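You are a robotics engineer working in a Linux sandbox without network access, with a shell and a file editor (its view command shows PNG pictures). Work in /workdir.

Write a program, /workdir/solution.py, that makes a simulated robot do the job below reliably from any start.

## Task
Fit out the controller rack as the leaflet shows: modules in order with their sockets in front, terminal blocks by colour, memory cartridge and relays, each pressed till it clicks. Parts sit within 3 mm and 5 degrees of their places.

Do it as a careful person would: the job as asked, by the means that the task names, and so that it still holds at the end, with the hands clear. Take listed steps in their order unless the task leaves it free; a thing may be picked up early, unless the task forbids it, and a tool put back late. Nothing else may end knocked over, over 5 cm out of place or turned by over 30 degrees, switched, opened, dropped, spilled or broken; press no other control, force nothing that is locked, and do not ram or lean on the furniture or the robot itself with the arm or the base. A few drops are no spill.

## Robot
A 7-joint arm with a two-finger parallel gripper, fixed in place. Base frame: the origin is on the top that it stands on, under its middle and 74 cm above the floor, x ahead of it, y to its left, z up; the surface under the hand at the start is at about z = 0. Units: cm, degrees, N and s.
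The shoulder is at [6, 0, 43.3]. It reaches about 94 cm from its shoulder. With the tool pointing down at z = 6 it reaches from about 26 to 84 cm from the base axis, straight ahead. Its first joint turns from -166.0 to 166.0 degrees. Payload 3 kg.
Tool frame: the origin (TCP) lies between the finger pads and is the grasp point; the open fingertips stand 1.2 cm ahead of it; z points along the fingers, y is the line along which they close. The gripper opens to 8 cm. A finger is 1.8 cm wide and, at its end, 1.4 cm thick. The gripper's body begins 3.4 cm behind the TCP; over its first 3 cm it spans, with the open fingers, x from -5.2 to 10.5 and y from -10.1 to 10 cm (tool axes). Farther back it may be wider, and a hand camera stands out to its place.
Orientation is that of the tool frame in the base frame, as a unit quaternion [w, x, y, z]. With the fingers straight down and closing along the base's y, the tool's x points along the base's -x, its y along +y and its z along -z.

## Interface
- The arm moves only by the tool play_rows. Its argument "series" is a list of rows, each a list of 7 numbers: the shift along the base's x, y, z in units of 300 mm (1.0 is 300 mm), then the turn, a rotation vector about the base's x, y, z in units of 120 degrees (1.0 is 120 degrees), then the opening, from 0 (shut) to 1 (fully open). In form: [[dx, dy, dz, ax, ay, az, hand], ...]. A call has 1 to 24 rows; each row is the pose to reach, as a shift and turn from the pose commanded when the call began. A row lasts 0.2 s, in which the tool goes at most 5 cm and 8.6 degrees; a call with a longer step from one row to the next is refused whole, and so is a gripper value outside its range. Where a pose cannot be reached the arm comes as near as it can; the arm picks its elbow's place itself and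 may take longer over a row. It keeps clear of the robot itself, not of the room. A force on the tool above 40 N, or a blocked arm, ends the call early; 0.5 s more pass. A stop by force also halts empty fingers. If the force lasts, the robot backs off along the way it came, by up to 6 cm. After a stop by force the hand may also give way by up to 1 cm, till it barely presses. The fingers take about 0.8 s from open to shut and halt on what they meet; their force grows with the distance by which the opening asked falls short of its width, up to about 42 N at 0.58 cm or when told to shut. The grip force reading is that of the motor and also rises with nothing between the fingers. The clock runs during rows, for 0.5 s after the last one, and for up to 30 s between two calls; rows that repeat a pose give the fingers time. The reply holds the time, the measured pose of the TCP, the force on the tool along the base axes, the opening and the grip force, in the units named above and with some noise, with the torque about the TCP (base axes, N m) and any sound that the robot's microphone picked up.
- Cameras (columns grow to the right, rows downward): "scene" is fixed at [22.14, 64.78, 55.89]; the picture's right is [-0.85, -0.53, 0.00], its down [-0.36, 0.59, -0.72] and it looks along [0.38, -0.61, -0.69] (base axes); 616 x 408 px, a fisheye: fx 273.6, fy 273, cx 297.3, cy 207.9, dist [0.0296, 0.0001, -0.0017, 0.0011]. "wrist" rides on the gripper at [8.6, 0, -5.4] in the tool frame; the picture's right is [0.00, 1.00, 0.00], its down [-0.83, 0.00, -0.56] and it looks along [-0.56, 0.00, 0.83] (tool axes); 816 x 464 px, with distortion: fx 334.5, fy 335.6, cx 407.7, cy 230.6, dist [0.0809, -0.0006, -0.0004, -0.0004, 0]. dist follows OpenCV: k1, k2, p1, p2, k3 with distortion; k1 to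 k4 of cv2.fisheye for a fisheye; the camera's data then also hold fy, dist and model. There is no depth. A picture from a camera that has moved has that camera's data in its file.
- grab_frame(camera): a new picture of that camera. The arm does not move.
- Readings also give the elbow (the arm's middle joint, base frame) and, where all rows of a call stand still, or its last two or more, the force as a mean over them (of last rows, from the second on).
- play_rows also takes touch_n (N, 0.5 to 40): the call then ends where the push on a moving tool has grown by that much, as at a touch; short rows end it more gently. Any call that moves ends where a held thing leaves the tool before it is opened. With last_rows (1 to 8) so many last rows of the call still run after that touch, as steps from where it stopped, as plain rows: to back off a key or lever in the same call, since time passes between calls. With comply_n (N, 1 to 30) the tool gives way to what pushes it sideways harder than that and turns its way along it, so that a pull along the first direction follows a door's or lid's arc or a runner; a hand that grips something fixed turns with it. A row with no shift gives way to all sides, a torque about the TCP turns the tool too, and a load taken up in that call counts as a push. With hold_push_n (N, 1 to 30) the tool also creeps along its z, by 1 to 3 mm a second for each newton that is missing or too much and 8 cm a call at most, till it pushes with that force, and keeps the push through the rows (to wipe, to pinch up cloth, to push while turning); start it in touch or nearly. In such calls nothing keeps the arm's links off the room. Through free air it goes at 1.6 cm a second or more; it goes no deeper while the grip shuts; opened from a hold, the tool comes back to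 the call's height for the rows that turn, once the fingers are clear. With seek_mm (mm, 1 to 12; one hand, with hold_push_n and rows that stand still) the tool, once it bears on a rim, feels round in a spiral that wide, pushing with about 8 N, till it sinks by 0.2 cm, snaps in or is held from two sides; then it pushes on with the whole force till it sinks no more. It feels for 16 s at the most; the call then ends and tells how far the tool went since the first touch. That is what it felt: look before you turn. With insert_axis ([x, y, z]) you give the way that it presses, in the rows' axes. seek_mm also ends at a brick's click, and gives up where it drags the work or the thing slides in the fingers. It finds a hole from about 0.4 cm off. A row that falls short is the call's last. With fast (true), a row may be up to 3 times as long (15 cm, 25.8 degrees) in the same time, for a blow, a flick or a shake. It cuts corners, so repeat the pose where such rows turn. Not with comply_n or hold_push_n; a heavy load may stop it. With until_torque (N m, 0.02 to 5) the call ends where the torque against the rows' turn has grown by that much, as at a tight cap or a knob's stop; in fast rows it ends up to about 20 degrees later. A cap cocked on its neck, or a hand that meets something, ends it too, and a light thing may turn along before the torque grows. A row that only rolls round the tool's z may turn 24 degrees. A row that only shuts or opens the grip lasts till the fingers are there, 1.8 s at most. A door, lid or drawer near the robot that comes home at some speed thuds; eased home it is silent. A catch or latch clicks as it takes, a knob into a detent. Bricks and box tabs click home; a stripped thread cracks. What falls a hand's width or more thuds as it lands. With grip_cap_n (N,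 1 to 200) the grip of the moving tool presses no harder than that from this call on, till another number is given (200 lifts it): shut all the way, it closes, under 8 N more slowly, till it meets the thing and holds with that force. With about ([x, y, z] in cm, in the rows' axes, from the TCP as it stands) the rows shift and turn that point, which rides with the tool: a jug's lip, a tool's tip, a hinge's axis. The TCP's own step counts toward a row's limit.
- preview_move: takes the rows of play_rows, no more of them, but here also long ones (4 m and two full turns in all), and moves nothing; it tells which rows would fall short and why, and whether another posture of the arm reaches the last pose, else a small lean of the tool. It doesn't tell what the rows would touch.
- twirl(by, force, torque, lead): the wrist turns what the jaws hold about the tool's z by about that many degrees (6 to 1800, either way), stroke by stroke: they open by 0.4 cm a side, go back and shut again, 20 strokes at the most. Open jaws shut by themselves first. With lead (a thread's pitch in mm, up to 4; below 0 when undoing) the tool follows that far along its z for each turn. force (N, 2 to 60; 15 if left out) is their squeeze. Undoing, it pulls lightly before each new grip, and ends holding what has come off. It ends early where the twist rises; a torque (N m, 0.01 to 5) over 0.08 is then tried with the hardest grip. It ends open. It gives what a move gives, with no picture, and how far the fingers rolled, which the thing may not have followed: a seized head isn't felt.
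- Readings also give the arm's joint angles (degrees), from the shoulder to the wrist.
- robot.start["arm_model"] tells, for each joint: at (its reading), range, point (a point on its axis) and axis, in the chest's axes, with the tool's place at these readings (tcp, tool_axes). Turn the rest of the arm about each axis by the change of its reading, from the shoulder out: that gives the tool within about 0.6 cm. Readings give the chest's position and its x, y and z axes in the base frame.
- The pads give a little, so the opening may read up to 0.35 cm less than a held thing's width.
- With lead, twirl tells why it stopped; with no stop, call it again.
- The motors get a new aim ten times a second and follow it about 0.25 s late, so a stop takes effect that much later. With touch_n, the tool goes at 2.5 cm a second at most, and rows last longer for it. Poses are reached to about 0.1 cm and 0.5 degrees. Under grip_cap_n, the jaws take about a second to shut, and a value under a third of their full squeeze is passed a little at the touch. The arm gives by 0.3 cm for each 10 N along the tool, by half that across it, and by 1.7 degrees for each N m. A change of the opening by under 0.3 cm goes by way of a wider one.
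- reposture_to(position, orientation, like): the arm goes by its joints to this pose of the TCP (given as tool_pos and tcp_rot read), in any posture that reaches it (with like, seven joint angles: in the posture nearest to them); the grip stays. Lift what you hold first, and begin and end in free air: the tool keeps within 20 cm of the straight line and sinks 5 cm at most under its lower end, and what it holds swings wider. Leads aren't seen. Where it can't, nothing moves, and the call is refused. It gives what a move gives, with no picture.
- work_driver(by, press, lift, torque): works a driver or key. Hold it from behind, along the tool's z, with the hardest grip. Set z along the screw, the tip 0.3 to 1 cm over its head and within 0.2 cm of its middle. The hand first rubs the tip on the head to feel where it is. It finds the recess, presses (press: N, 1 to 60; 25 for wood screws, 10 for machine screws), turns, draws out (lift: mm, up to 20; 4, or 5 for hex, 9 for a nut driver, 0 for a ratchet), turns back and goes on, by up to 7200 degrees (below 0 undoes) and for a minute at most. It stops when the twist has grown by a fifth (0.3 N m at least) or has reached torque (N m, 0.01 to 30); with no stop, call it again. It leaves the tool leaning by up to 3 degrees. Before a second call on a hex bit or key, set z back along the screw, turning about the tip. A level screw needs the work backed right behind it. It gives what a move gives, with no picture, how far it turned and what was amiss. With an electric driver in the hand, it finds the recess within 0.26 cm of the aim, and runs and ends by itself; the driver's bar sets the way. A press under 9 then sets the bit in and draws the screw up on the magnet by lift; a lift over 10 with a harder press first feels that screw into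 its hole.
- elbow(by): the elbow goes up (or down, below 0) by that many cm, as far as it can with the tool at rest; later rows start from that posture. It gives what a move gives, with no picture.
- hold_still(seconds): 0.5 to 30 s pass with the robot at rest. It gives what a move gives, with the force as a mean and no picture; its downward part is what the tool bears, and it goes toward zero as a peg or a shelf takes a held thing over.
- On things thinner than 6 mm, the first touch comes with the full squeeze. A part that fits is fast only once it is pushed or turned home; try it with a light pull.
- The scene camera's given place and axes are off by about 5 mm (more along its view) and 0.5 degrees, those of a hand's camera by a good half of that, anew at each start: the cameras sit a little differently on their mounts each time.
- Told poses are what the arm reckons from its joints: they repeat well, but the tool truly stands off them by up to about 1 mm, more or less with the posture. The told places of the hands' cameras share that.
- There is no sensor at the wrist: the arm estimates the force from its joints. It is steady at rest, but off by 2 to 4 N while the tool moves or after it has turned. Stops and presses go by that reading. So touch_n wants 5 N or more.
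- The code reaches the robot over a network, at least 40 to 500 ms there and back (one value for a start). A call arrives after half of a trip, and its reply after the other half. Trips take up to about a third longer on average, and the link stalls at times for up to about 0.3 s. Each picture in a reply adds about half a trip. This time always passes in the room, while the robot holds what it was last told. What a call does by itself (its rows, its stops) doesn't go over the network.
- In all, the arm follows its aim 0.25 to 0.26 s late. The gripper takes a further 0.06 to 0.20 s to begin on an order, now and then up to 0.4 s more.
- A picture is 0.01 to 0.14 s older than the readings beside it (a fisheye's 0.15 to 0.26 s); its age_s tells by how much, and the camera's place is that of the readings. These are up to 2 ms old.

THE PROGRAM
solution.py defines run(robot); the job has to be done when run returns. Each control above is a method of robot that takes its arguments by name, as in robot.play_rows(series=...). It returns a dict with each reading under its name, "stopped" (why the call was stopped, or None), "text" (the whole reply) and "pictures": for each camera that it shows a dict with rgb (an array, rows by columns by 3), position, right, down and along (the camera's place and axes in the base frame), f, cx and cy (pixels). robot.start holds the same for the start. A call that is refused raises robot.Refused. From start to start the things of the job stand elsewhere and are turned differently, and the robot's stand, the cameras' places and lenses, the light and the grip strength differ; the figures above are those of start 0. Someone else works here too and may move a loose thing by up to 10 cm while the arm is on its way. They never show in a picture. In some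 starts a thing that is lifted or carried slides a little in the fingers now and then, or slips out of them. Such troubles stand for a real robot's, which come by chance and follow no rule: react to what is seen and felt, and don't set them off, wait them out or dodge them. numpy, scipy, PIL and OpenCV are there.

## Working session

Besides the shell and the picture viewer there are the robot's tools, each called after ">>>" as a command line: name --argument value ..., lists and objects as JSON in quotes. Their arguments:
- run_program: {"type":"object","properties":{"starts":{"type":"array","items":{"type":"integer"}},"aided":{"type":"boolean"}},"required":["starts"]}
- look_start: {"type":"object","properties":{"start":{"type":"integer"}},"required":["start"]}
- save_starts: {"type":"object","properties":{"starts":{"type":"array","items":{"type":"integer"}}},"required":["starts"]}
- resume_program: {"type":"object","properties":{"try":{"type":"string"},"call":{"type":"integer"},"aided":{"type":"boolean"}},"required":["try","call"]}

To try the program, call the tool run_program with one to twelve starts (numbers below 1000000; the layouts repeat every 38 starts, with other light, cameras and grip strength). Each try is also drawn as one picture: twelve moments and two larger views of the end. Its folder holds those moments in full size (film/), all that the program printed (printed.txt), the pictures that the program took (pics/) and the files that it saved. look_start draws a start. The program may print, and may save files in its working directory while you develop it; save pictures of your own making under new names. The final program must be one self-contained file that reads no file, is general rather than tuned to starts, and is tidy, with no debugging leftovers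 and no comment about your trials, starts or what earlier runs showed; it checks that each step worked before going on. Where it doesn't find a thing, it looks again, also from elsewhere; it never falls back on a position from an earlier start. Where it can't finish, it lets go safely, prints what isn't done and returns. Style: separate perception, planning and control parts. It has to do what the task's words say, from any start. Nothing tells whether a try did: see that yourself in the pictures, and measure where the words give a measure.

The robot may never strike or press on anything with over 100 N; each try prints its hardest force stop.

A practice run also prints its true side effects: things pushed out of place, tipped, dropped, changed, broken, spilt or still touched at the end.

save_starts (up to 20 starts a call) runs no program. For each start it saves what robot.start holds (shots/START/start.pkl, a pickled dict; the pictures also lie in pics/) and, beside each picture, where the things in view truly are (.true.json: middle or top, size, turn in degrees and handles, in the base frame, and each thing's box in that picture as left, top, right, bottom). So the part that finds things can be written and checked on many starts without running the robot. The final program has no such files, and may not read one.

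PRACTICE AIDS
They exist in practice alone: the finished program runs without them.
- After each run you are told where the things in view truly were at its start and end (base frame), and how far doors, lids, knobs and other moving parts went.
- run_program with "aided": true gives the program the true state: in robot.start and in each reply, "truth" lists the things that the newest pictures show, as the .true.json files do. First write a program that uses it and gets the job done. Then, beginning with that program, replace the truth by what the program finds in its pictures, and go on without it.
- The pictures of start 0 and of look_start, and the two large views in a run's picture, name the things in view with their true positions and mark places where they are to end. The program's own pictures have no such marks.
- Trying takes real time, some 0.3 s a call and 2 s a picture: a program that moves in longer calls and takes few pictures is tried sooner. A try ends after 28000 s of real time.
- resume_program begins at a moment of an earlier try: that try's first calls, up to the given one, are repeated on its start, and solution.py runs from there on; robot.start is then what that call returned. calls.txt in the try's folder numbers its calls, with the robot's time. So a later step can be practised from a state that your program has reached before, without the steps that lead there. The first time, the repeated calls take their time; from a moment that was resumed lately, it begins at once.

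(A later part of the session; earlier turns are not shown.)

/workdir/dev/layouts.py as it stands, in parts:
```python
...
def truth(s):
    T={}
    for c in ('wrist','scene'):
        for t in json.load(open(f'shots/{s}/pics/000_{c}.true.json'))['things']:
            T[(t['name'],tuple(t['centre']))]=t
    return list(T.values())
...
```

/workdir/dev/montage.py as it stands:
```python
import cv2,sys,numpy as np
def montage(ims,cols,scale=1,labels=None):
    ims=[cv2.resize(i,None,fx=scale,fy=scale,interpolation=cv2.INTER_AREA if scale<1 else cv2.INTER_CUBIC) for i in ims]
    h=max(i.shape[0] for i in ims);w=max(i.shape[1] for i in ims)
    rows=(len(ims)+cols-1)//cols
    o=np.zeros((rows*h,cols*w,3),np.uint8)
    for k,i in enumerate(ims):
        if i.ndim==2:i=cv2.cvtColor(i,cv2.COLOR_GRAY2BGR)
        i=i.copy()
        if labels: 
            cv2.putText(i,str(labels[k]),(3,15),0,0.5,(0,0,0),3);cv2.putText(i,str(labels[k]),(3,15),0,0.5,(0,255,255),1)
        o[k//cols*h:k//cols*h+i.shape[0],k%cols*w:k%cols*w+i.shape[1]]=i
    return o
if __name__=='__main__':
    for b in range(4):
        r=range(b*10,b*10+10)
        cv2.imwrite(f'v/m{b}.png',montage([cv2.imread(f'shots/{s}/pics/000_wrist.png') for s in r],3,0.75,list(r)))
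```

View /workdir/v/l0.png

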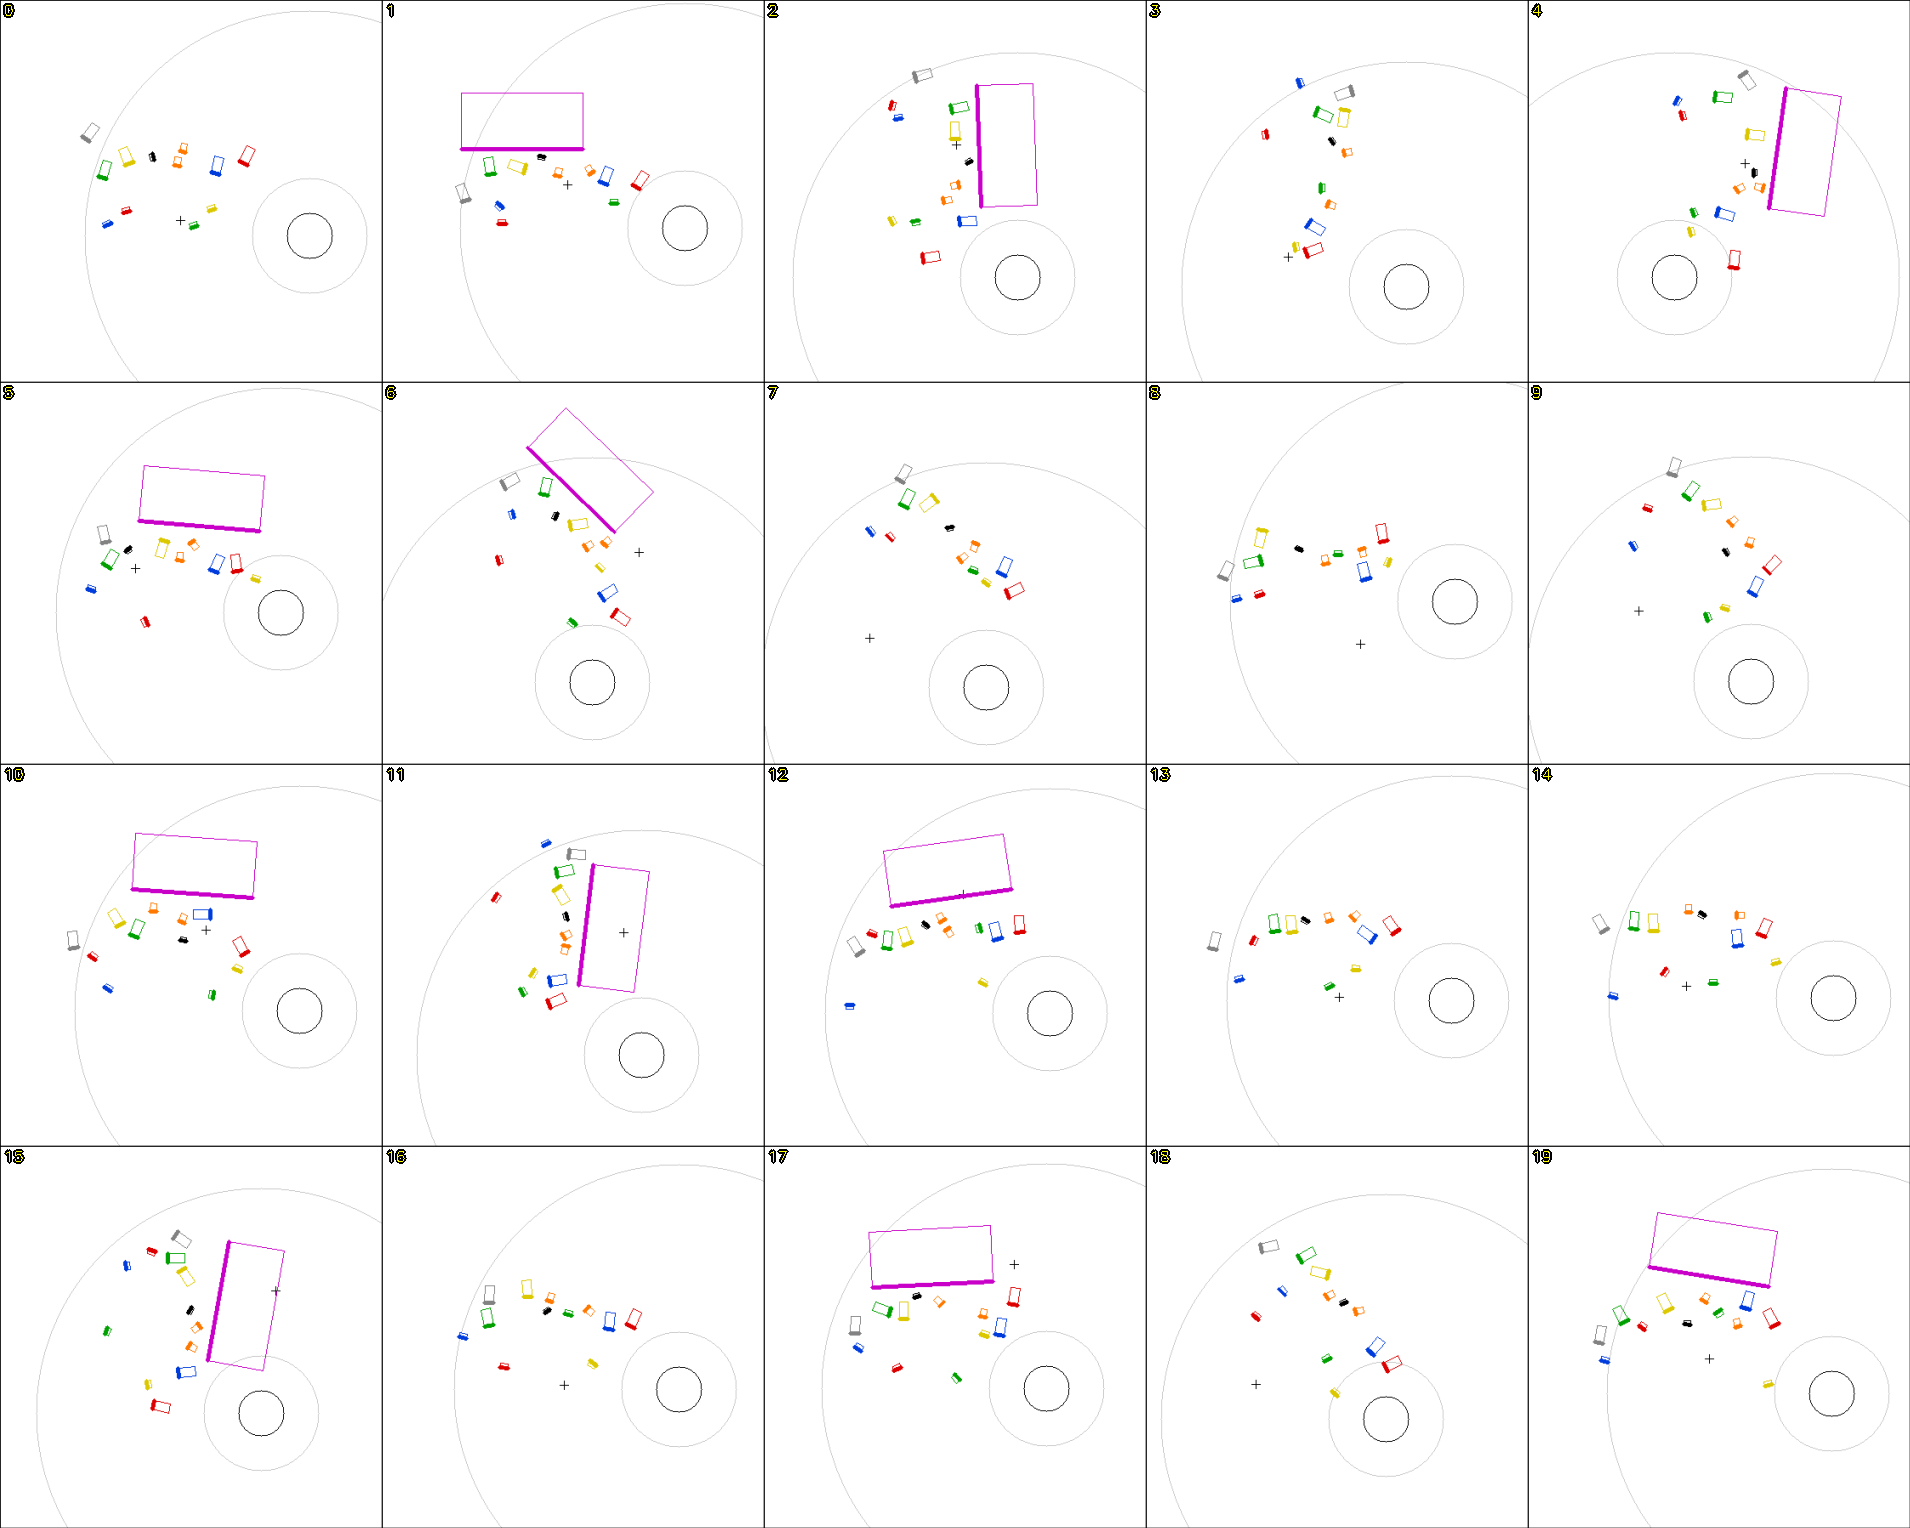

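View /workdir/v/l1.png

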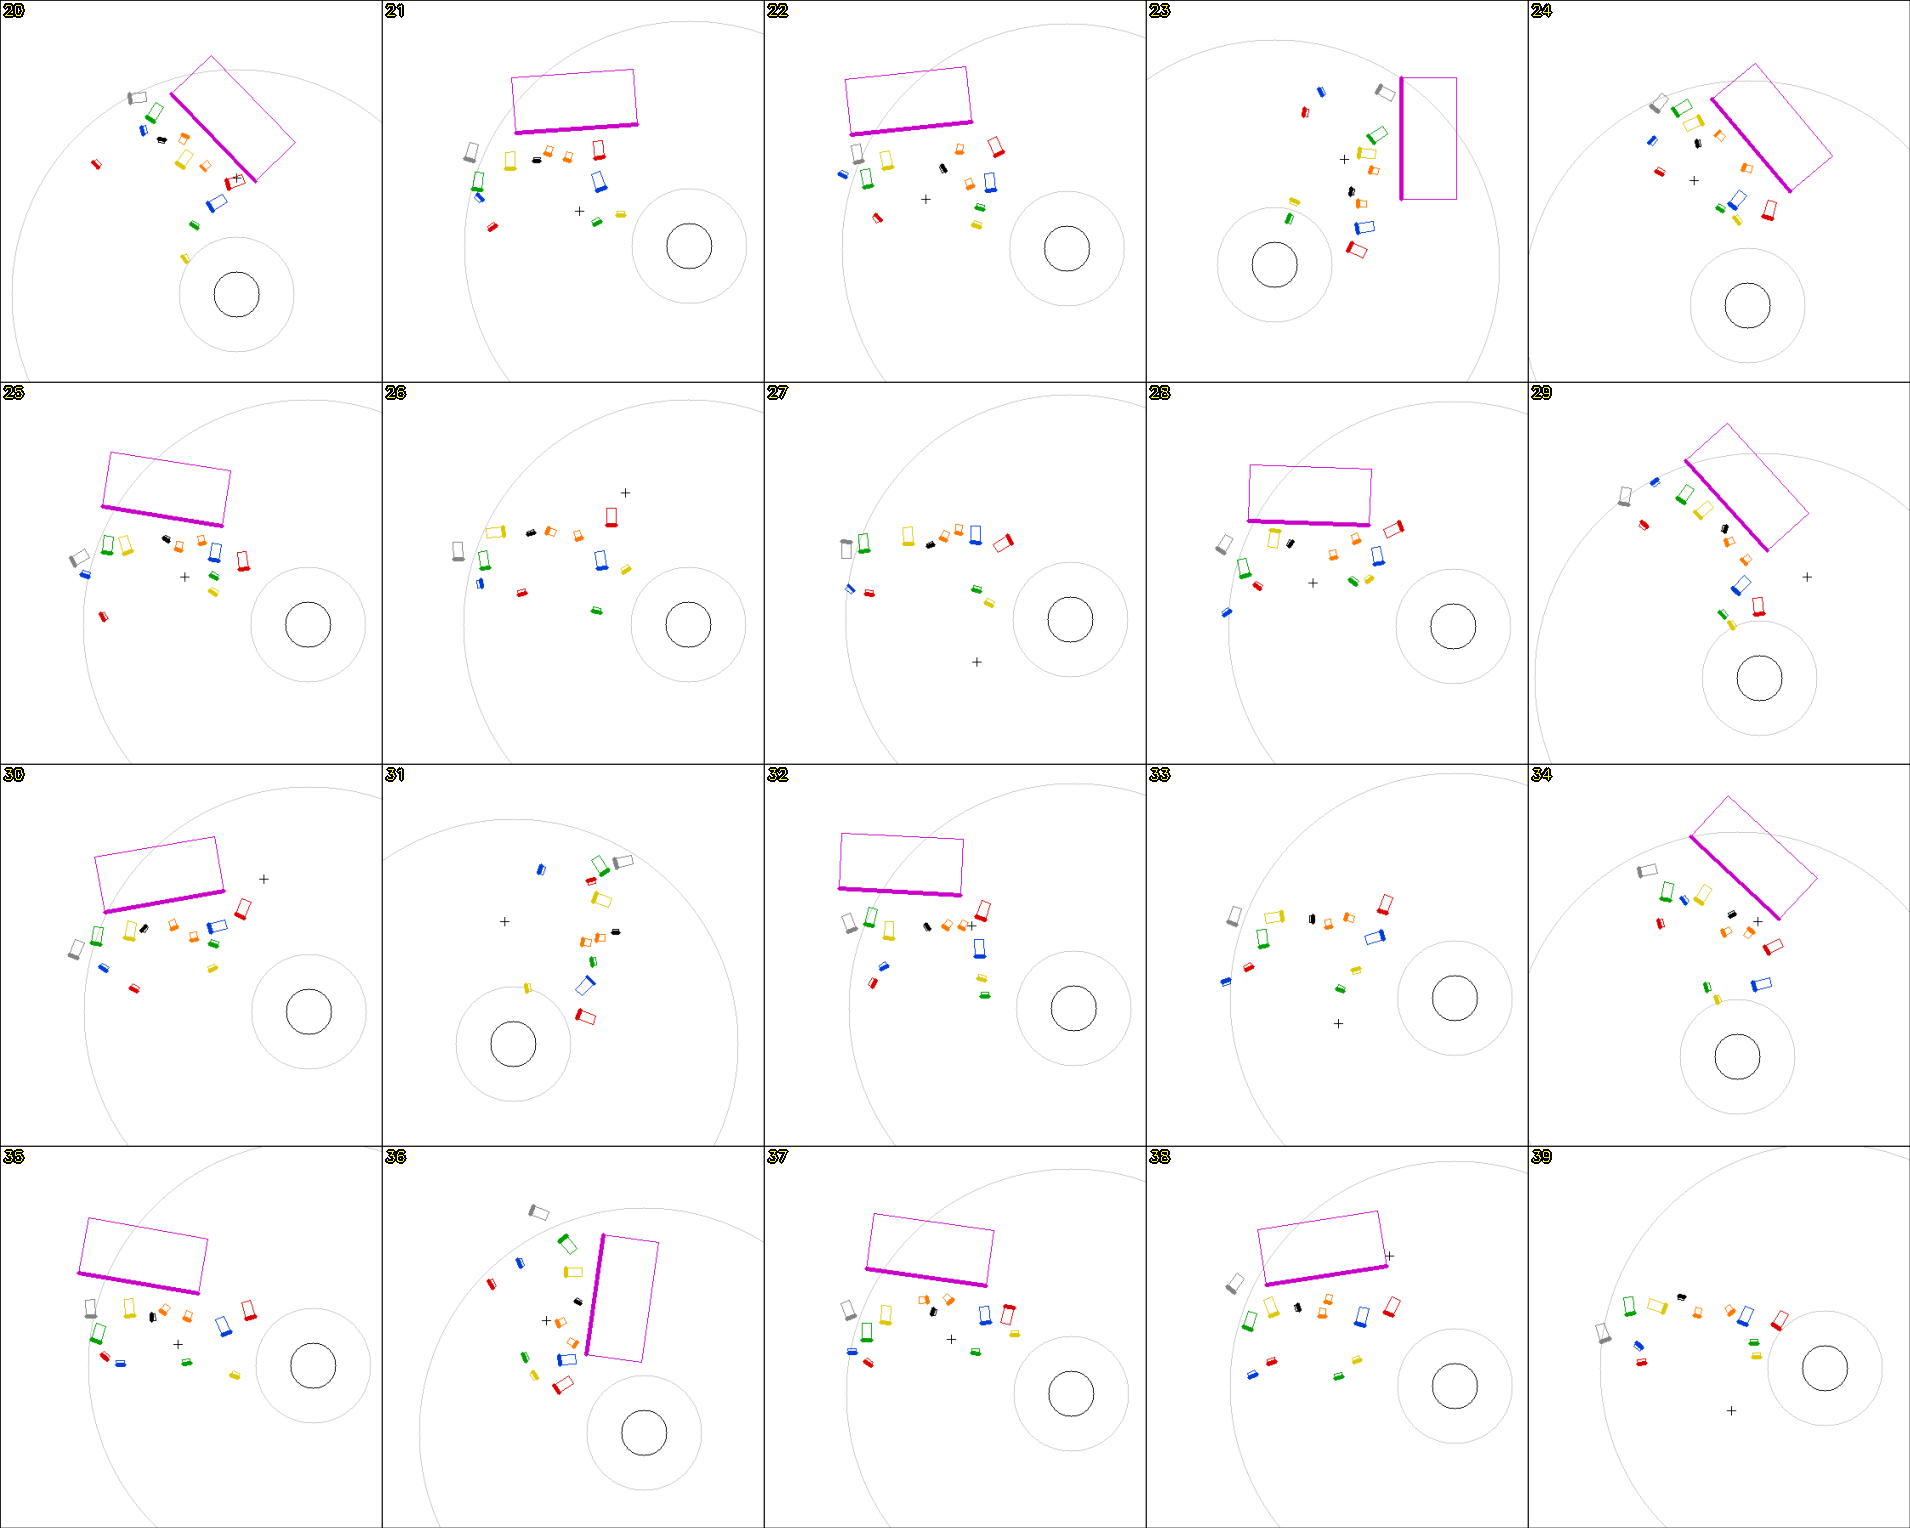

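```bash
cd /workdir; cat > dev/basic.py <<'E'
import numpy as np, pickle
from scipy.spatial.transform import Rotation as Rot
def quat_R(q): return Rot.from_quat([q[1],q[2],q[3],q[0]]).as_matrix()
def Rz(d): return Rot.from_euler('z',d,degrees=True).as_matrix()
DOWN=np.diag([-1.,1,-1])
def toolR(yaw,pitch=0,roll=0): return Rz(yaw)@DOWN@Rot.from_euler('y',pitch,degrees=True).as_matrix()@Rot.from_euler('x',roll,degrees=True).as_matrix()
class Arm:
    def __init__(s,robot):
        s.r=robot; s.last=robot.start
        s.p=np.array(robot.start['tool_pos'],float); s.R=quat_R(robot.start['tcp_rot']); s.g=1.0; s.n=0
    def go(s,p,R=None,g=None,v=4.5,w=8.0,**kw):
        p=np.array(p,float); R=s.R if R is None else R
        if g is not None: s.g=g
        while True:
            d=p-s.p; rv=Rot.from_matrix(R@s.R.T).as_rotvec(degrees=True)
            n=max(1,int(np.ceil(max(np.linalg.norm(d)/v,np.linalg.norm(rv)/w))))
            m=min(n,24)
            rows=[[*(d*k/n/30),*(rv*k/n/120),s.g] for k in range(1,m+1)]
            s.last=s.r.play_rows(series=[[float(x) for x in r] for r in rows],**kw)
            s.p=s.p+d*m/n; s.R=Rot.from_rotvec(rv*m/n,degrees=True).as_matrix()@s.R
            if s.last['stopped']: print('STOP',s.last['text']); return s.last
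            if m==n: return s.last
    def snap(s,name):
        r=s.r.grab_frame(camera='wrist'); pickle.dump(r,open(f'{name}.pkl','wb')); return r
E
cat dev/basic.py > solution.py; cat >> solution.py <<'E'
def run(robot):
    import time
    a=Arm(robot)
    print([x for x in dir(robot) if not x.startswith('_')])
    t=time.time()
    r=a.go([20,50,30],toolR(0,0)); print(time.time()-t, r.keys(), r['pictures'].keys(), r['text'])
    r=a.go([27,46,30],toolR(9,-25)); print(r['text']); r=a.snap('a1'); print(r['text'],r.keys(),r['truth'])
    a.go([34,38,22],toolR(9,-25)); a.snap('a2')
    a.go([31,55,22],toolR(9,-25)); a.snap('a3')
    a.go([32,38,14],toolR(9,-20)); a.snap('a4')
    a.go([29,55,14],toolR(9,-20)); a.snap('a5')
    a.go([26,50,12],toolR(0,0)); a.snap('b1')
    a.go([26,50,14],toolR(0,30)); a.snap('b2')
    a.go([26,43,7],toolR(0,0)); a.snap('b3')
    a.go([26,50,14],toolR(0,0))
    a.go([33.6,63.7,12],toolR(22,0)); a.snap('c1')
    a.go([33.6,63.7,12],toolR(22+90,0)); a.snap('c2')
    a.go([14.9,63.6,6],toolR(13,0)); a.snap('c3')
    a.go([14.9,63.6,14],toolR(13,0))
    r=robot.preview_move(series=[[(41.8-14.9)/30,(75.9-63.6)/30,-8/30,0,0,0,1]]); print(r)
    r=a.go([37,70,13],toolR(60,0)); a.snap('c4'); print(r['text'])
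E
```

```text
(no output)
```

>>> run_program --starts '[0]' --aided true

```text
start 0: the program ran to its end; ended at 38 s after 28 calls; force stops 0; side effects: none; picture: runs/004_start0/film.png
truly, at the start (base frame, cm): power supply module middle [33.7, 21.7, 3.1], turned -116.0 degrees; processor module middle [41.8, 75.9, 3.1], turned -126.0 degrees; input module middle [30.3, 32.1, 3.1], turned -104.0 degrees; output module middle [28.8, 71.0, 3.1], turned -108.0 degrees; safety module middle [33.6, 63.7, 3.1], turned -68.0 degrees; red terminal block middle [14.9, 63.6, 1.3], turned -77.0 degrees; blue terminal block middle [10.3, 70.3, 1.3], turned -64.0 degrees; green terminal block middle [9.7, 40.3, 1.3], turned -76.0 degrees; yellow terminal block middle [15.5, 34.2, 1.3], turned -70.0 degrees; memory cartridge middle [33.1, 54.8, 1.4], turned 14.0 degrees; relay middle [31.6, 45.9, 2.1], turned -95.0 degrees; relay middle [36.4, 43.8, 2.1], turned -101.0 degrees
truly, at the end (base frame, cm): processor module middle [41.8, 75.9, 3.1], turned -126.0 degrees; output module middle [28.8, 71.0, 3.1], turned -108.0 degrees; safety module middle [33.6, 63.7, 3.1], turned -68.0 degrees; red terminal block middle [14.9, 63.6, 1.3], turned -77.0 degrees; blue terminal block middle [10.3, 70.3, 1.3], turned -64.0 degrees; green terminal block middle [9.7, 40.3, 1.3], turned -76.0 degrees; yellow terminal block middle [15.5, 34.2, 1.3], turned -70.0 degrees; relay middle [36.4, 43.8, 2.1], turned -101.0 degrees; leaflet middle [53.8, 46.0, 13.3], turned -81.0 degrees
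None, 'text': 'would fall short: row 1 (row 1: the arm is stretched; short by 6.5 cm and 0.0 degrees; no clear posture reaches the last pose from here)', 'would fall short': 'row 1 (row 1: the arm is stretched; short by 6.5 cm and 0.0 degrees; no clear posture reaches the last pose from here)', 'truth': [{'name': 'power supply module', 'centre': [33.7, 21.7, 3.1], 'size': [3.2, 5.8, 6.2], 'yaw': -116.0, 'tilt': 0, 'foot_top_z': [0.0, 6.2]}, {'name': 'processor module', 'centre': [41.8, 75.9, 3.1], 'size': [3.2, 5.8, 6.2], 'yaw': -126.0, 'tilt': 0, 'foot_top_z': [0.0, 6.2]}, {'name': 'input module', 'centre': [30.3, 32.1, 3.1], 'size': [3.2, 5.8, 6.2], 'yaw': -104.0, 'tilt': 0, 'foot_top_z': [0.0, 6.2]}, {'name': 'output module', 'centre': [28.8, 71.0, 3.1], 'size': [3.2, 5.8, 6.2], 'yaw': -108.0, 'tilt': 0, 'foot_top_z': [0.0, 6.2]}, {'name': 'safety module', 'centre': [33.6, 63.7, 3.1], 'size': [3.2, 5.8, 6.2], 'yaw': -68.0, 'tilt': 0, 'foot_top_z': [0.0, 6.2]}, {'name': 'red terminal block', 'centre': [14.9, 63.6, 1.3], 'size': [2.7, 1.5, 2.5], 'yaw': -77.0, 'tilt': 0, 'foot_top_z': [0.0, 2.5]}, {'name': 'blue terminal block', 'centre': [10.3, 70.3, 1.3], 'size': [2.7, 1.5, 2.5], 'yaw': -64.0, 'tilt': 0, 'foot_top_z': [0.0, 2.5]}, {'name': 'green terminal block', 'centre': [9.7, 40.3, 1.3], 'size': [2.7, 1.5, 2.5], 'yaw': -76.0, 'tilt': 0, 'foot_top_z': [0.0, 2.5]}, {'name': 'yellow terminal block', 'centre': [15.5, 34.2, 1.3], 'size': [2.7, 1.5, 2.5], 'yaw': -70.0, 'tilt': 0, 'foot_top_z': [0.0, 2.5]}, {'name': 'memory cartridge', 'centre': [33.1, 54.8, 1.4], 'size': [2.2, 1.2, 2.7], 'yaw': 14.0, 'tilt': 0, 'foot_top_z': [0.0, 2.7]}, {'name': 'relay', 'centre': [31.6, 45.9, 2.1], 'size': [2.2, 2.8, 4.1], 'yaw': -95.0, 'tilt': 0, 'foot_top_z': [0.0, 4.1]}, {'name': 'relay',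 'centre': [36.4, 43.8, 2.1], 'size': [2.2, 2.8, 4.1], 'yaw': -101.0, 'tilt': 0, 'foot_top_z': [0.0, 4.1]}, {'name': 'leaflet', 'centre': [53.8, 46.0, 13.3], 'size': [42.0, 19.3, 26.5], 'yaw': -81.0, 'tilt': 0, 'foot_top_z': [0.0, 26.5]}], 'pictures': {}}
time_s: 37.5
tool_pos: [37.04, 70.02, 13.03]
tcp_rot: [-0.001, -0.501, 0.866, -0.001]
contact_force: [-1.5, 1.2, -1.5]
wrist_torque: [-0.28, -0.12, 0.06]
opening: 7.99
grasp_force: 0.0
joint angles: [51.7, 66.9, 23.8, 61.4, -26.5, 56.8, 16.8]
elbow: [23.19, 27.21, 48.79]
joints allow a turn about the tool's z of: [110.0, -230.0]
chest position: [-0.02, 0.0, 43.28]
chest axes: [[1.0, -0.0001, 0.0], [0.0001, 1.0, 0.0], [0.0, 0.0, 1.0]]
```

```bash
cd /workdir; ls runs/004_start0 runs/004_start0/*/; head -c 2500 runs/004_start0/printed.txt; echo; head runs/004_start0/calls.txt
```

```text
runs/004_start0:
a1.pkl
a2.pkl
a3.pkl
a4.pkl
a5.pkl
b1.pkl
b2.pkl
b3.pkl
c1.pkl
c2.pkl
c3.pkl
c4.pkl
calls.txt
film
film.png
pics
printed.txt
solution.py

runs/004_start0/film/:
00_0s.png
01_6s.png
02_6s.png
03_11s.png
04_16s.png
05_16s.png
06_23s.png
07_23s.png
08_29s.png
09_35s.png
10_35s.png
11_38s.png

runs/004_start0/pics/:
000_scene.json
000_scene.png
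000_wrist.json
000_wrist.png
003_wrist.json
003_wrist.png
006_wrist.json
006_wrist.png
008_wrist.json
008_wrist.png
011_wrist.json
011_wrist.png
013_wrist.json
013_wrist.png
015_wrist.json
015_wrist.png
018_wrist.json
018_wrist.png
020_wrist.json
020_wrist.png
024_wrist.json
024_wrist.png
027_wrist.json
027_wrist.png
029_wrist.json
029_wrist.png
034_wrist.json
034_wrist.png
['Refused', 'start']
0.6516547203063965 dict_keys(['stopped', 'text', 'time_s', 'tool_pos', 'tcp_rot', 'contact_force', 'wrist_torque', 'opening', 'grasp_force', 'joint angles', 'elbow', "joints allow a turn about the tool's z of", 'chest position', 'chest axes', 'truth', 'pictures']) dict_keys([]) time_s: 1.6
tool_pos: [20.01, 49.99, 29.94]
tcp_rot: [0.0, 0.0, 1.0, -0.001]
contact_force: [-2.1, 0.9, -0.8]
wrist_torque: [-0.23, -0.16, 0.02]
opening: 7.99
grasp_force: 0.1
joint angles: [72.0, 5.9, 2.4, 132.4, -0.4, 41.7, 74.6]
elbow: [9.21, 10.99, 73.91]
joints allow a turn about the tool's z of: [40.0, -280.0]
chest position: [-0.02, 0.0, 43.28]
chest axes: [[1.0, -0.0001, 0.0], [0.0001, 1.0, 0.0], [0.0, 0.0, 1.0]]
time_s: 3.6
tool_pos: [27.04, 46.03, 29.94]
tcp_rot: [0.217, -0.077, 0.973, 0.017]
contact_force: [-1.8, 1.6, 0.2]
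wrist_torque: [-0.32, 0.01, -0.08]
opening: 7.99
grasp_force: 0.1
joint angles: [70.8, 1.7, -2.7, 141.1, -44.2, 31.4, 96.2]
elbow: [9.41, 8.51, 74.72]
joints allow a turn about the tool's z of: [20.0, -300.0]
chest position: [-0.02, 0.0, 43.28]
chest axes: [[1.0, 0.0, 0.0], [0.0, 1.0, 0.0], [0.0, 0.0, 1.0]]
taken dict_keys(['stopped', 'text', 'taken', 'truth', 'pictures']) [{'name': 'power supply module', 'centre': [33.7, 21.7, 3.1], 'size': [3.2, 5.8, 6.2], 'yaw': -116.0, 'tilt': 0, 'foot_top_z': [0.0, 6.2]}, {'name': 'processor module', 'centre': [41.8, 75.9, 3.1], 'size': [3.2, 5.8, 6.2], 'yaw': -126.0, 'tilt': 0, 'foot_top_z': [0.0, 6.2]}, {'name': 'input module', 'centre': [30.3, 32.1, 3.1], 'size': [3.2, 5.8, 6.2], 'yaw': -104.0, 'tilt': 0, 'foot_top_z': [0.0, 6.2]}, {'name': 'output module', 'centre': [28.8, 71.0, 3.1], 'size': [3.2, 5.8, 6.2], 'yaw': -108.0, 'tilt': 0, 'foot_top_z': [0.0, 6.2]}, {'name': 'safety module', 'centre': [33.6, 63.7, 3.1], 'size': [3.2, 5.8, 6.2], 'yaw': -68.0, 'tilt': 0, 'foot_top_z': [0.0, 6.2]}, {'name': 'red terminal block', 'centre': [14.9, 63.6, 1.3], 'size': [2.7, 1.5, 2.5], 'yaw': -77.0, 'tilt': 0, 'foot_top_z': [0.0, 2.5]}, {'name': 'blue terminal block', 'centre': [10.3, 70.3, 1.3], 'size': [2.7, 1.5, 2.5], 'yaw': -64.0, 'tilt': 0, 'foot_top_z': [0.0, 2.5]}, {'name': 'green terminal block', 'centre': [9.7, 40.3, 1.3], 'size': [2.7, 1.5, 2.5], 'yaw': -76.0, 'tilt': 0, 'foot_top_z': [0.0, 2.5]}, {'name': 'yellow terminal block', 'centre': [15.5, 34.2, 1.3], 'size': [2.7, 1.5, 2.5], 'yaw': -70.0, 'tilt': 0, 'foot_top_z': [0.0, 2.5]}, {'name': 'memory cartridge', 'centre': [33.1, 54.8, 1.4], 
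1 1.6 s play_rows
2 3.6 s play_rows
3 4.0 s grab_frame
4 5.8 s play_rows
5 6.1 s grab_frame
6 8.3 s play_rows
7 8.7 s grab_frame
8 10.9 s play_rows
9 11.3 s grab_frame
10 13.3 s play_rows
```

View /workdir/runs/004_start0/film.png

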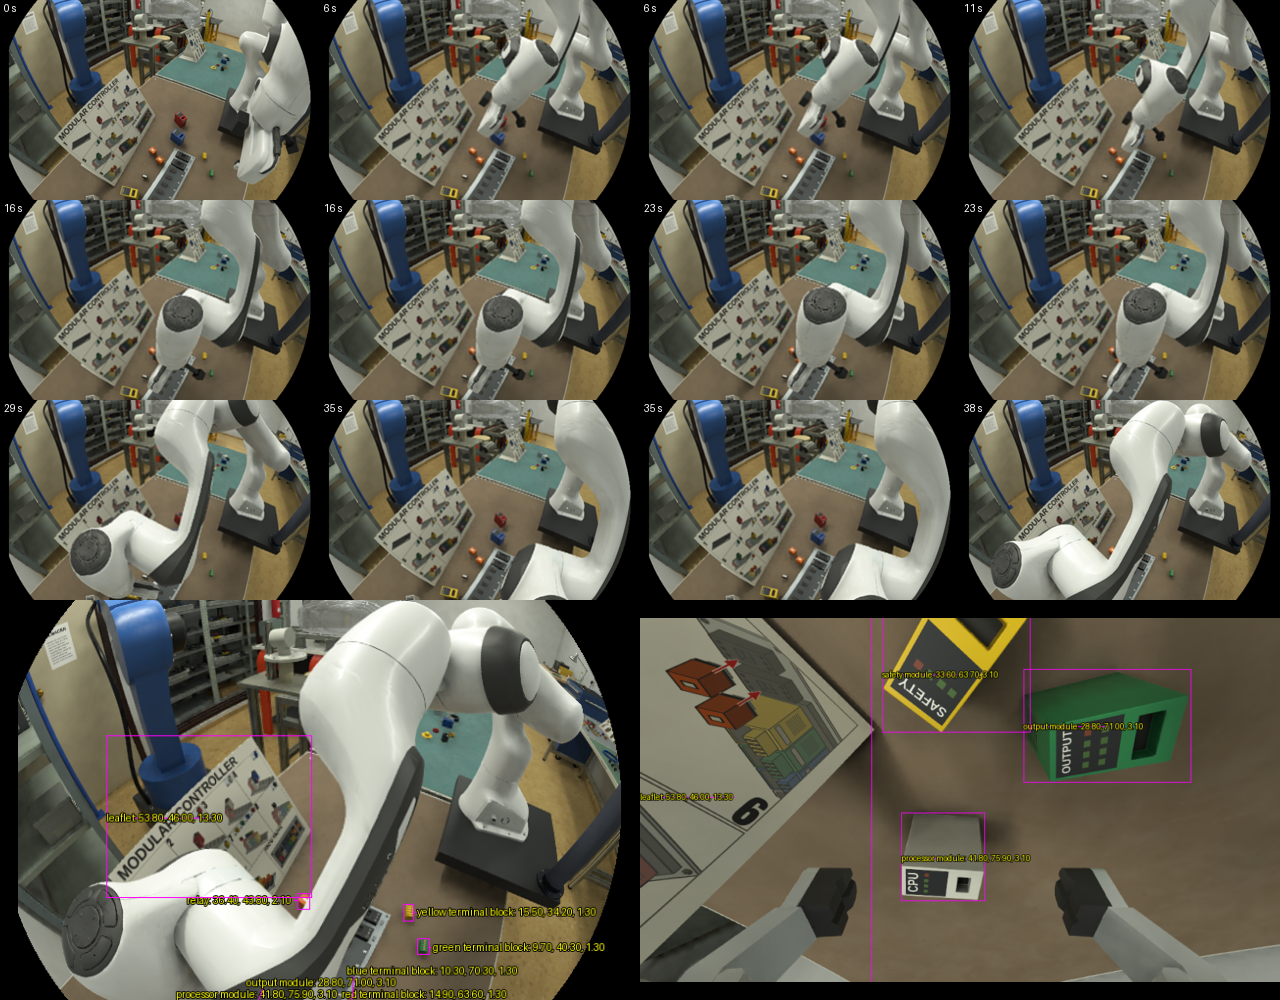

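```bash
cd /workdir; cat > dev/u.py <<'E'
import pickle,cv2,numpy as np,sys,json,glob,os
sys.path.insert(0,'/workdir/dev');sys.path.insert(0,'/workdir')
from montage import montage
np.set_printoptions(precision=3,suppress=True,linewidth=160)
def L(run,n): return pickle.load(open(f'/workdir/runs/{run}/{n}.pkl','rb'))['pictures']['wrist']
def bgr(p): return np.ascontiguousarray(p['rgb'][...,::-1])
def proj(p,X):
    X=np.asarray(X,float);d=X-p['position'];z=d@p['along'];x=d@p['right']/z;y=d@p['down']/z
    k1,k2,p1,p2,k3=p['dist'];r=x*x+y*y;f=1+k1*r+k2*r*r+k3*r**3
    return np.stack([p['cx']+p['f']*(x*f+2*p1*x*y+p2*(r+2*x*x)),p['cy']+p['fy']*(y*f+p1*(r+2*y*y)+2*p2*x*y)],-1)
def rect(p,c,ex,ey,w,h,res):
    u=(np.arange(int(w*res))+.5)/res-w/2;v=(np.arange(int(h*res))+.5)/res-h/2
    X=np.array(c,float)+u[None,:,None]*np.array(ex)-v[:,None,None]*np.array(ey)
    m=proj(p,X).astype(np.float32)
    return cv2.remap(bgr(p),m[...,0],m[...,1],cv2.INTER_CUBIC)
def top(p,c,yaw,w,h,res):
    a=np.radians(yaw);return rect(p,c,[np.cos(a),np.sin(a),0],[-np.sin(a),np.cos(a),0],w,h,res)
E
python3 - <<'E'
import sys;sys.path.insert(0,'dev')
from u import *
R='004_start0'
cv2.imwrite('v/a.png',montage([bgr(L(R,n))[::-1,::-1] for n in ('a1','a2','a4','a5')],2,1.2))
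cv2.imwrite('v/b.png',montage([bgr(L(R,n))[::-1,::-1] for n in ('b1','b2','b3','c1','c2','c3')],2,1.15))
E
```

```text
(no output)
```

View /workdir/v/a.png

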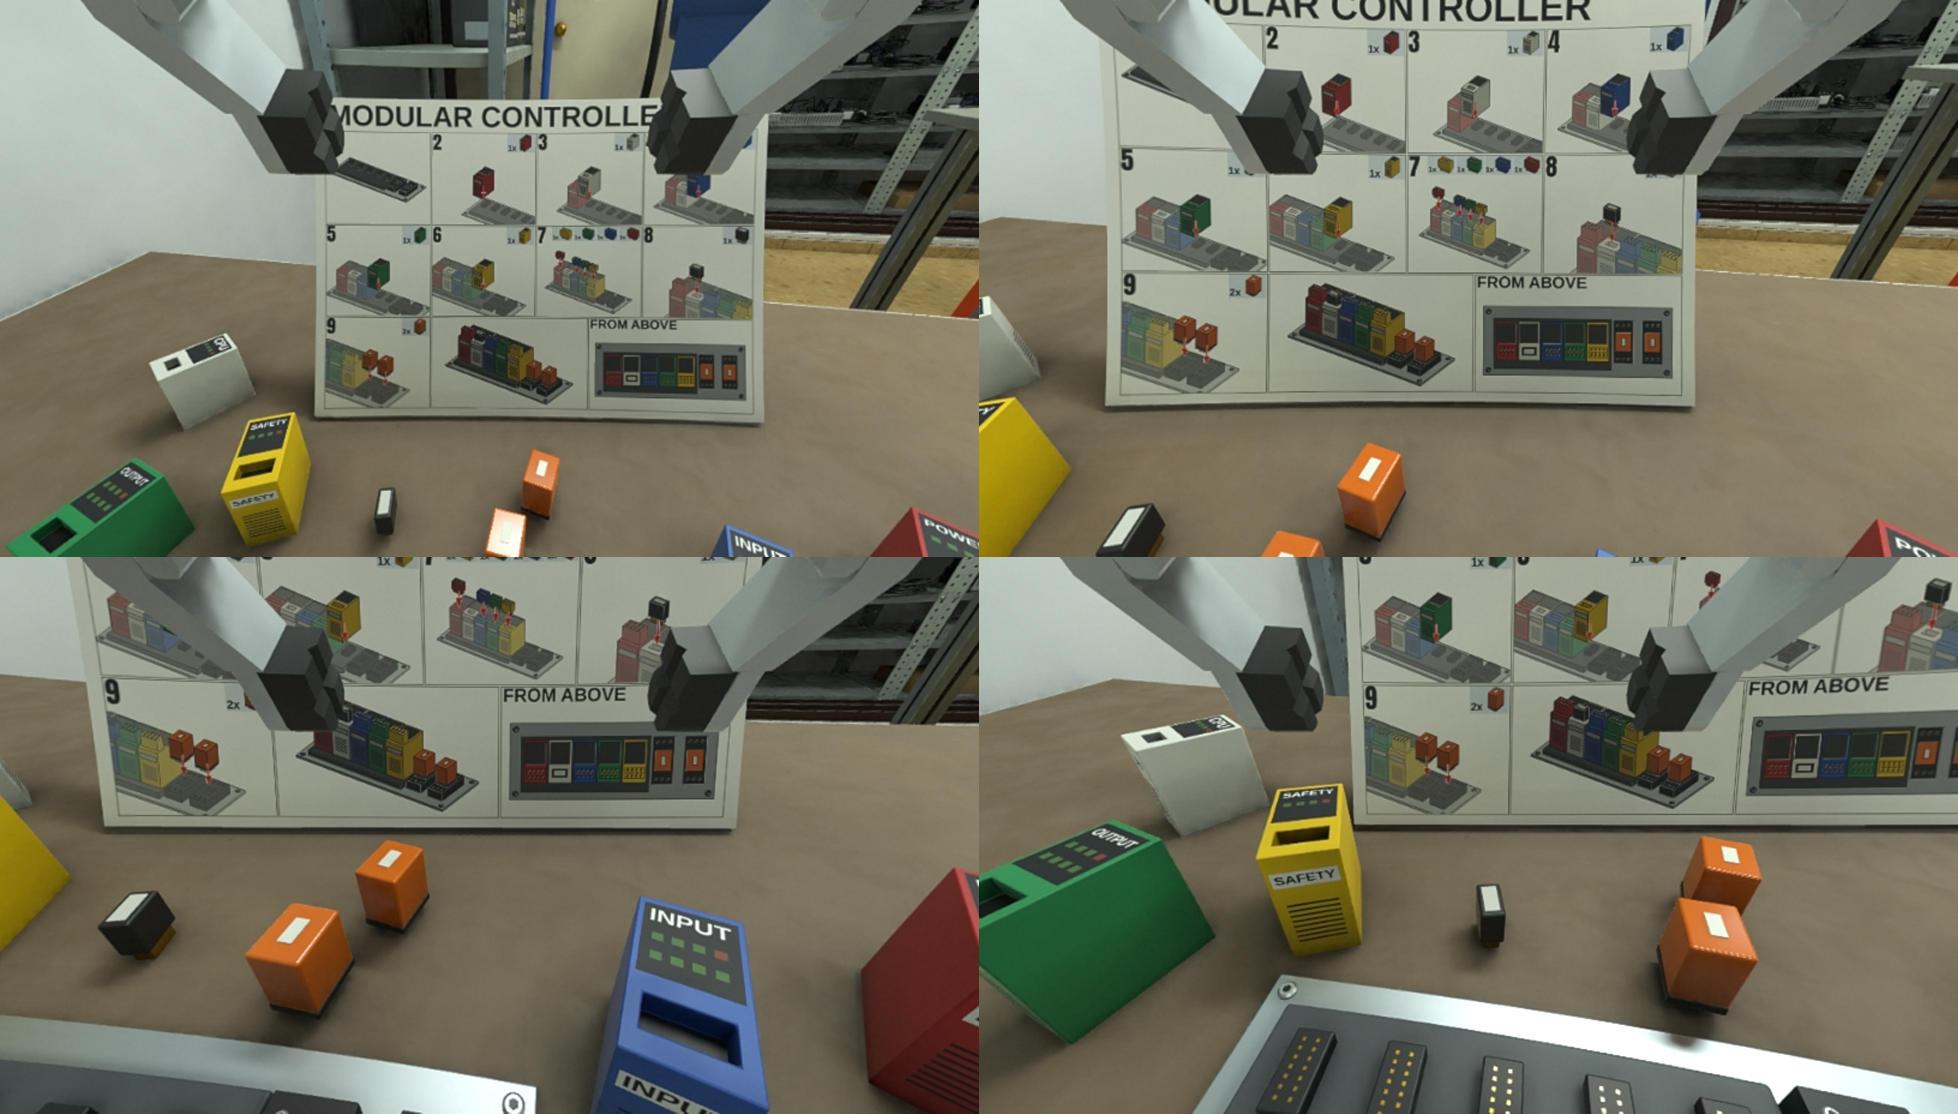

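View /workdir/v/b.png

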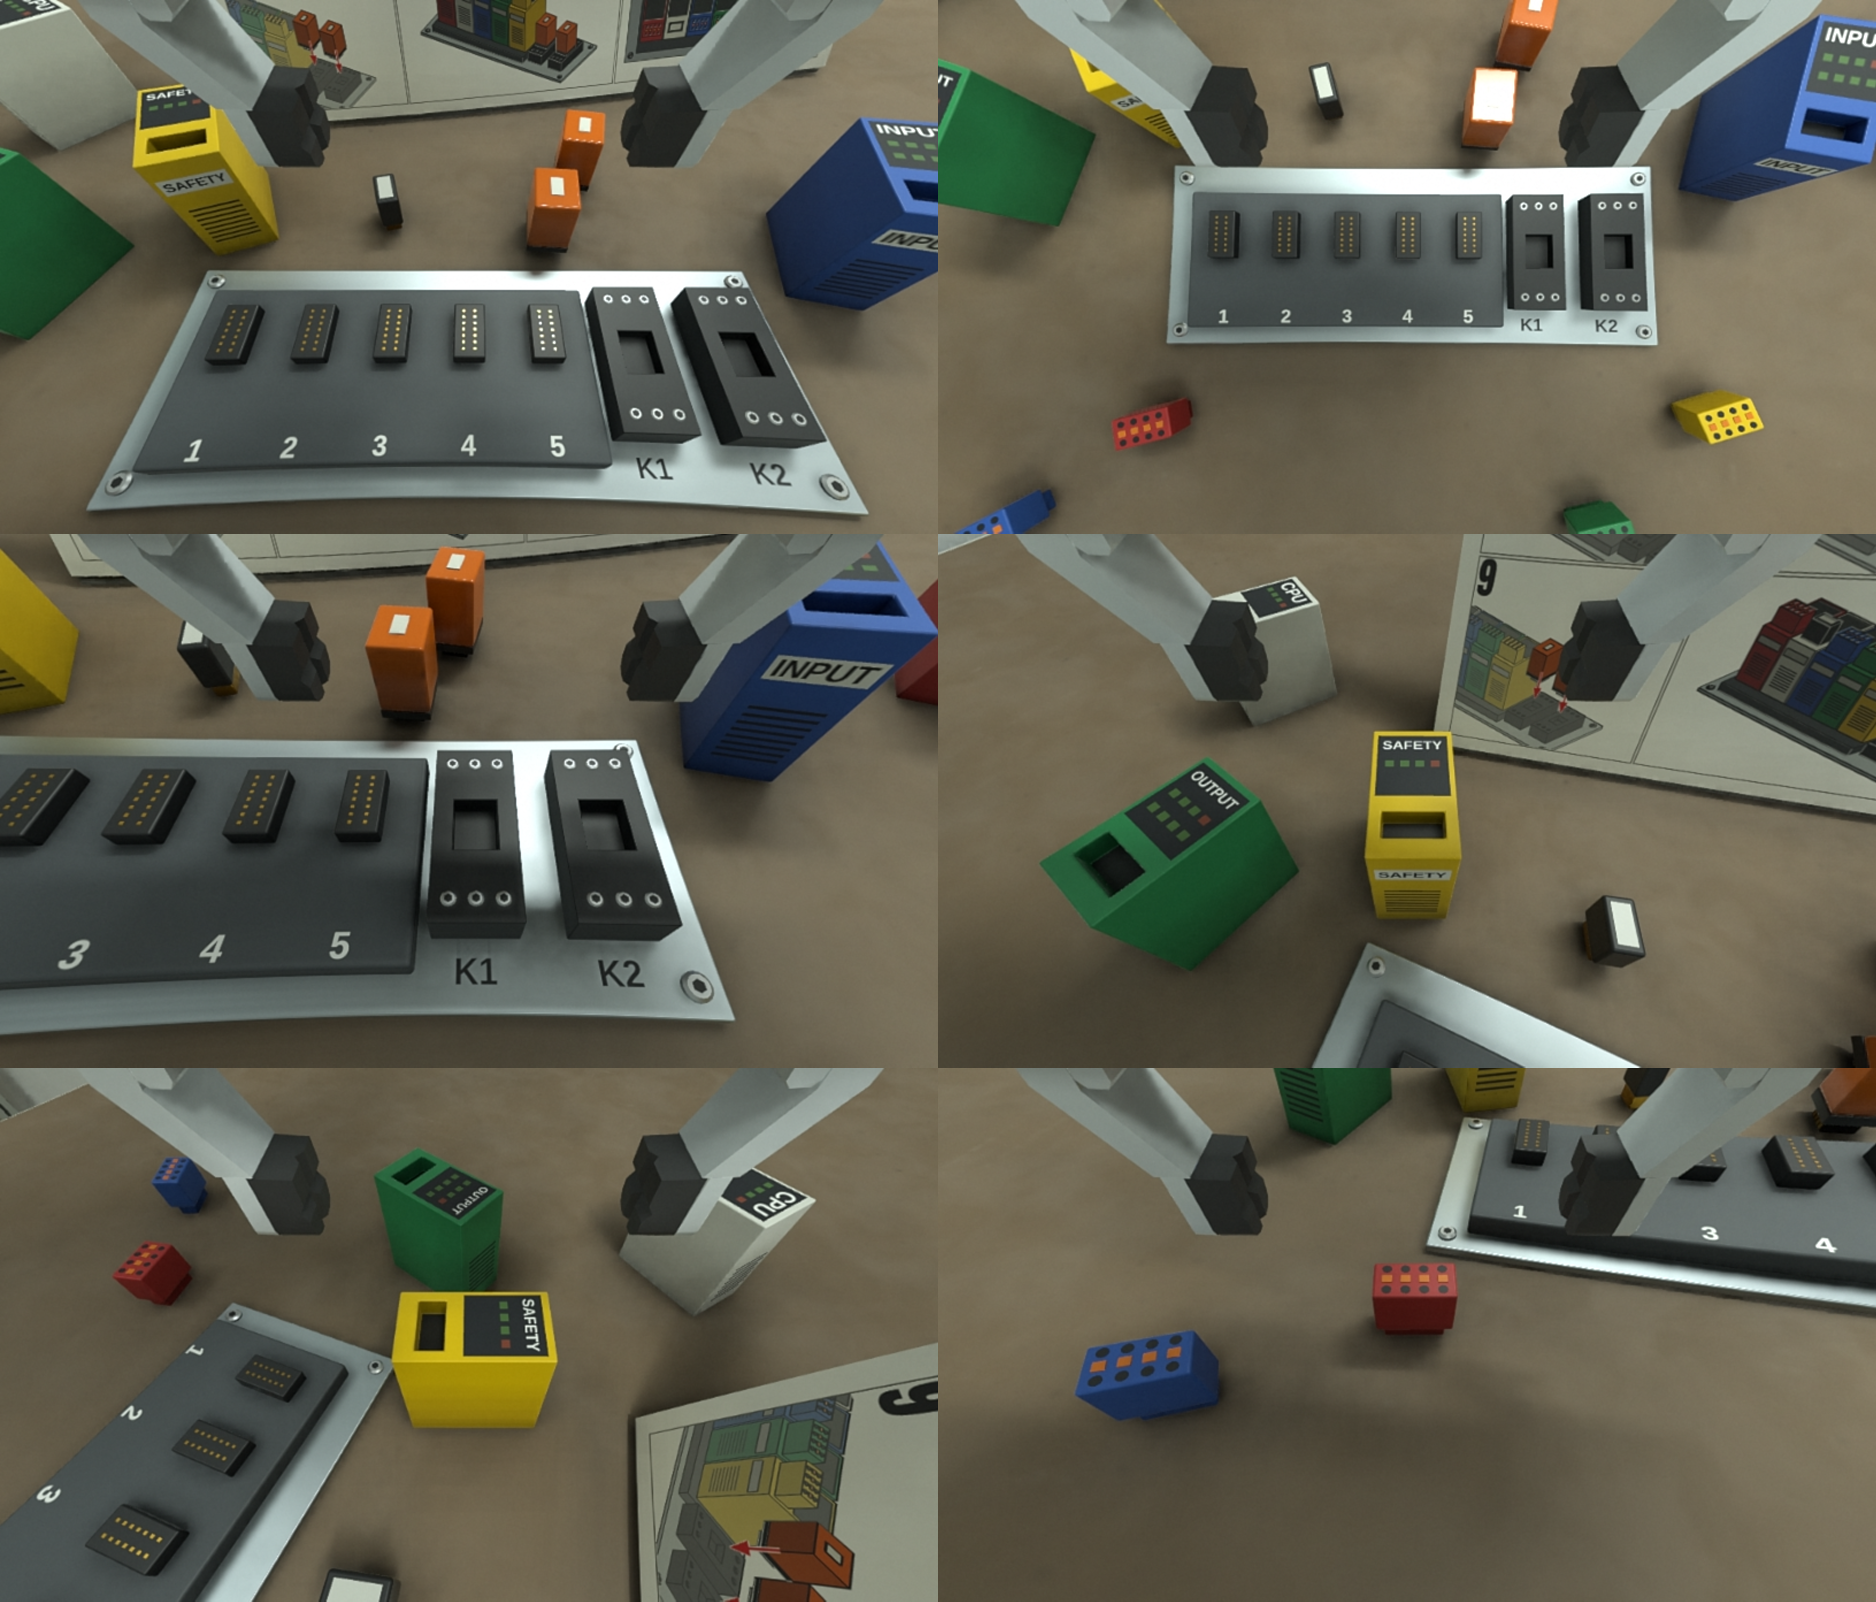

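```bash
cd /workdir; python3 - <<'E'
import sys;sys.path.insert(0,'dev')
from u import *
from layouts import truth
R='004_start0'
def leaf(p,c,yaw,res,w=42,h=30,off=(0,0),lean=62):
    a=np.radians(yaw);ex=np.array([np.cos(a),np.sin(a),0]);n=np.array([-np.sin(a),np.cos(a),0])
    ey=n*np.cos(np.radians(lean))+np.array([0,0,1])*np.sin(np.radians(lean))
    o=np.array([c[0],c[1],0.2])-n*9.65
    return rect(p,o+ey*(h/2+off[1])+ex*off[0],ex,ey,w,h,res)
a=leaf(L(R,'a4'),[53.8,46],-81,45,42,11)
b=leaf(L(R,'a5'),[53.8,46],-81,45,42,11)
cv2.imwrite('v/a.png',np.vstack([a,b]))
ims=[];lab=[]
for s in range(40):
    l=[t for t in truth(s) if t['name']=='leaflet']
    if not l: continue
    p=pickle.load(open(f'shots/{s}/start.pkl','rb'))['pictures']['wrist']
    im=leaf(p,l[0]['centre'],l[0]['yaw'],16,18,9,(12,0.5))
    if (im.sum(2)>0).mean()>0.7: ims.append(im);lab.append(s)
cv2.imwrite('v/b.png',montage(ims,6,1,lab))
E
```

```text
(no output)
```

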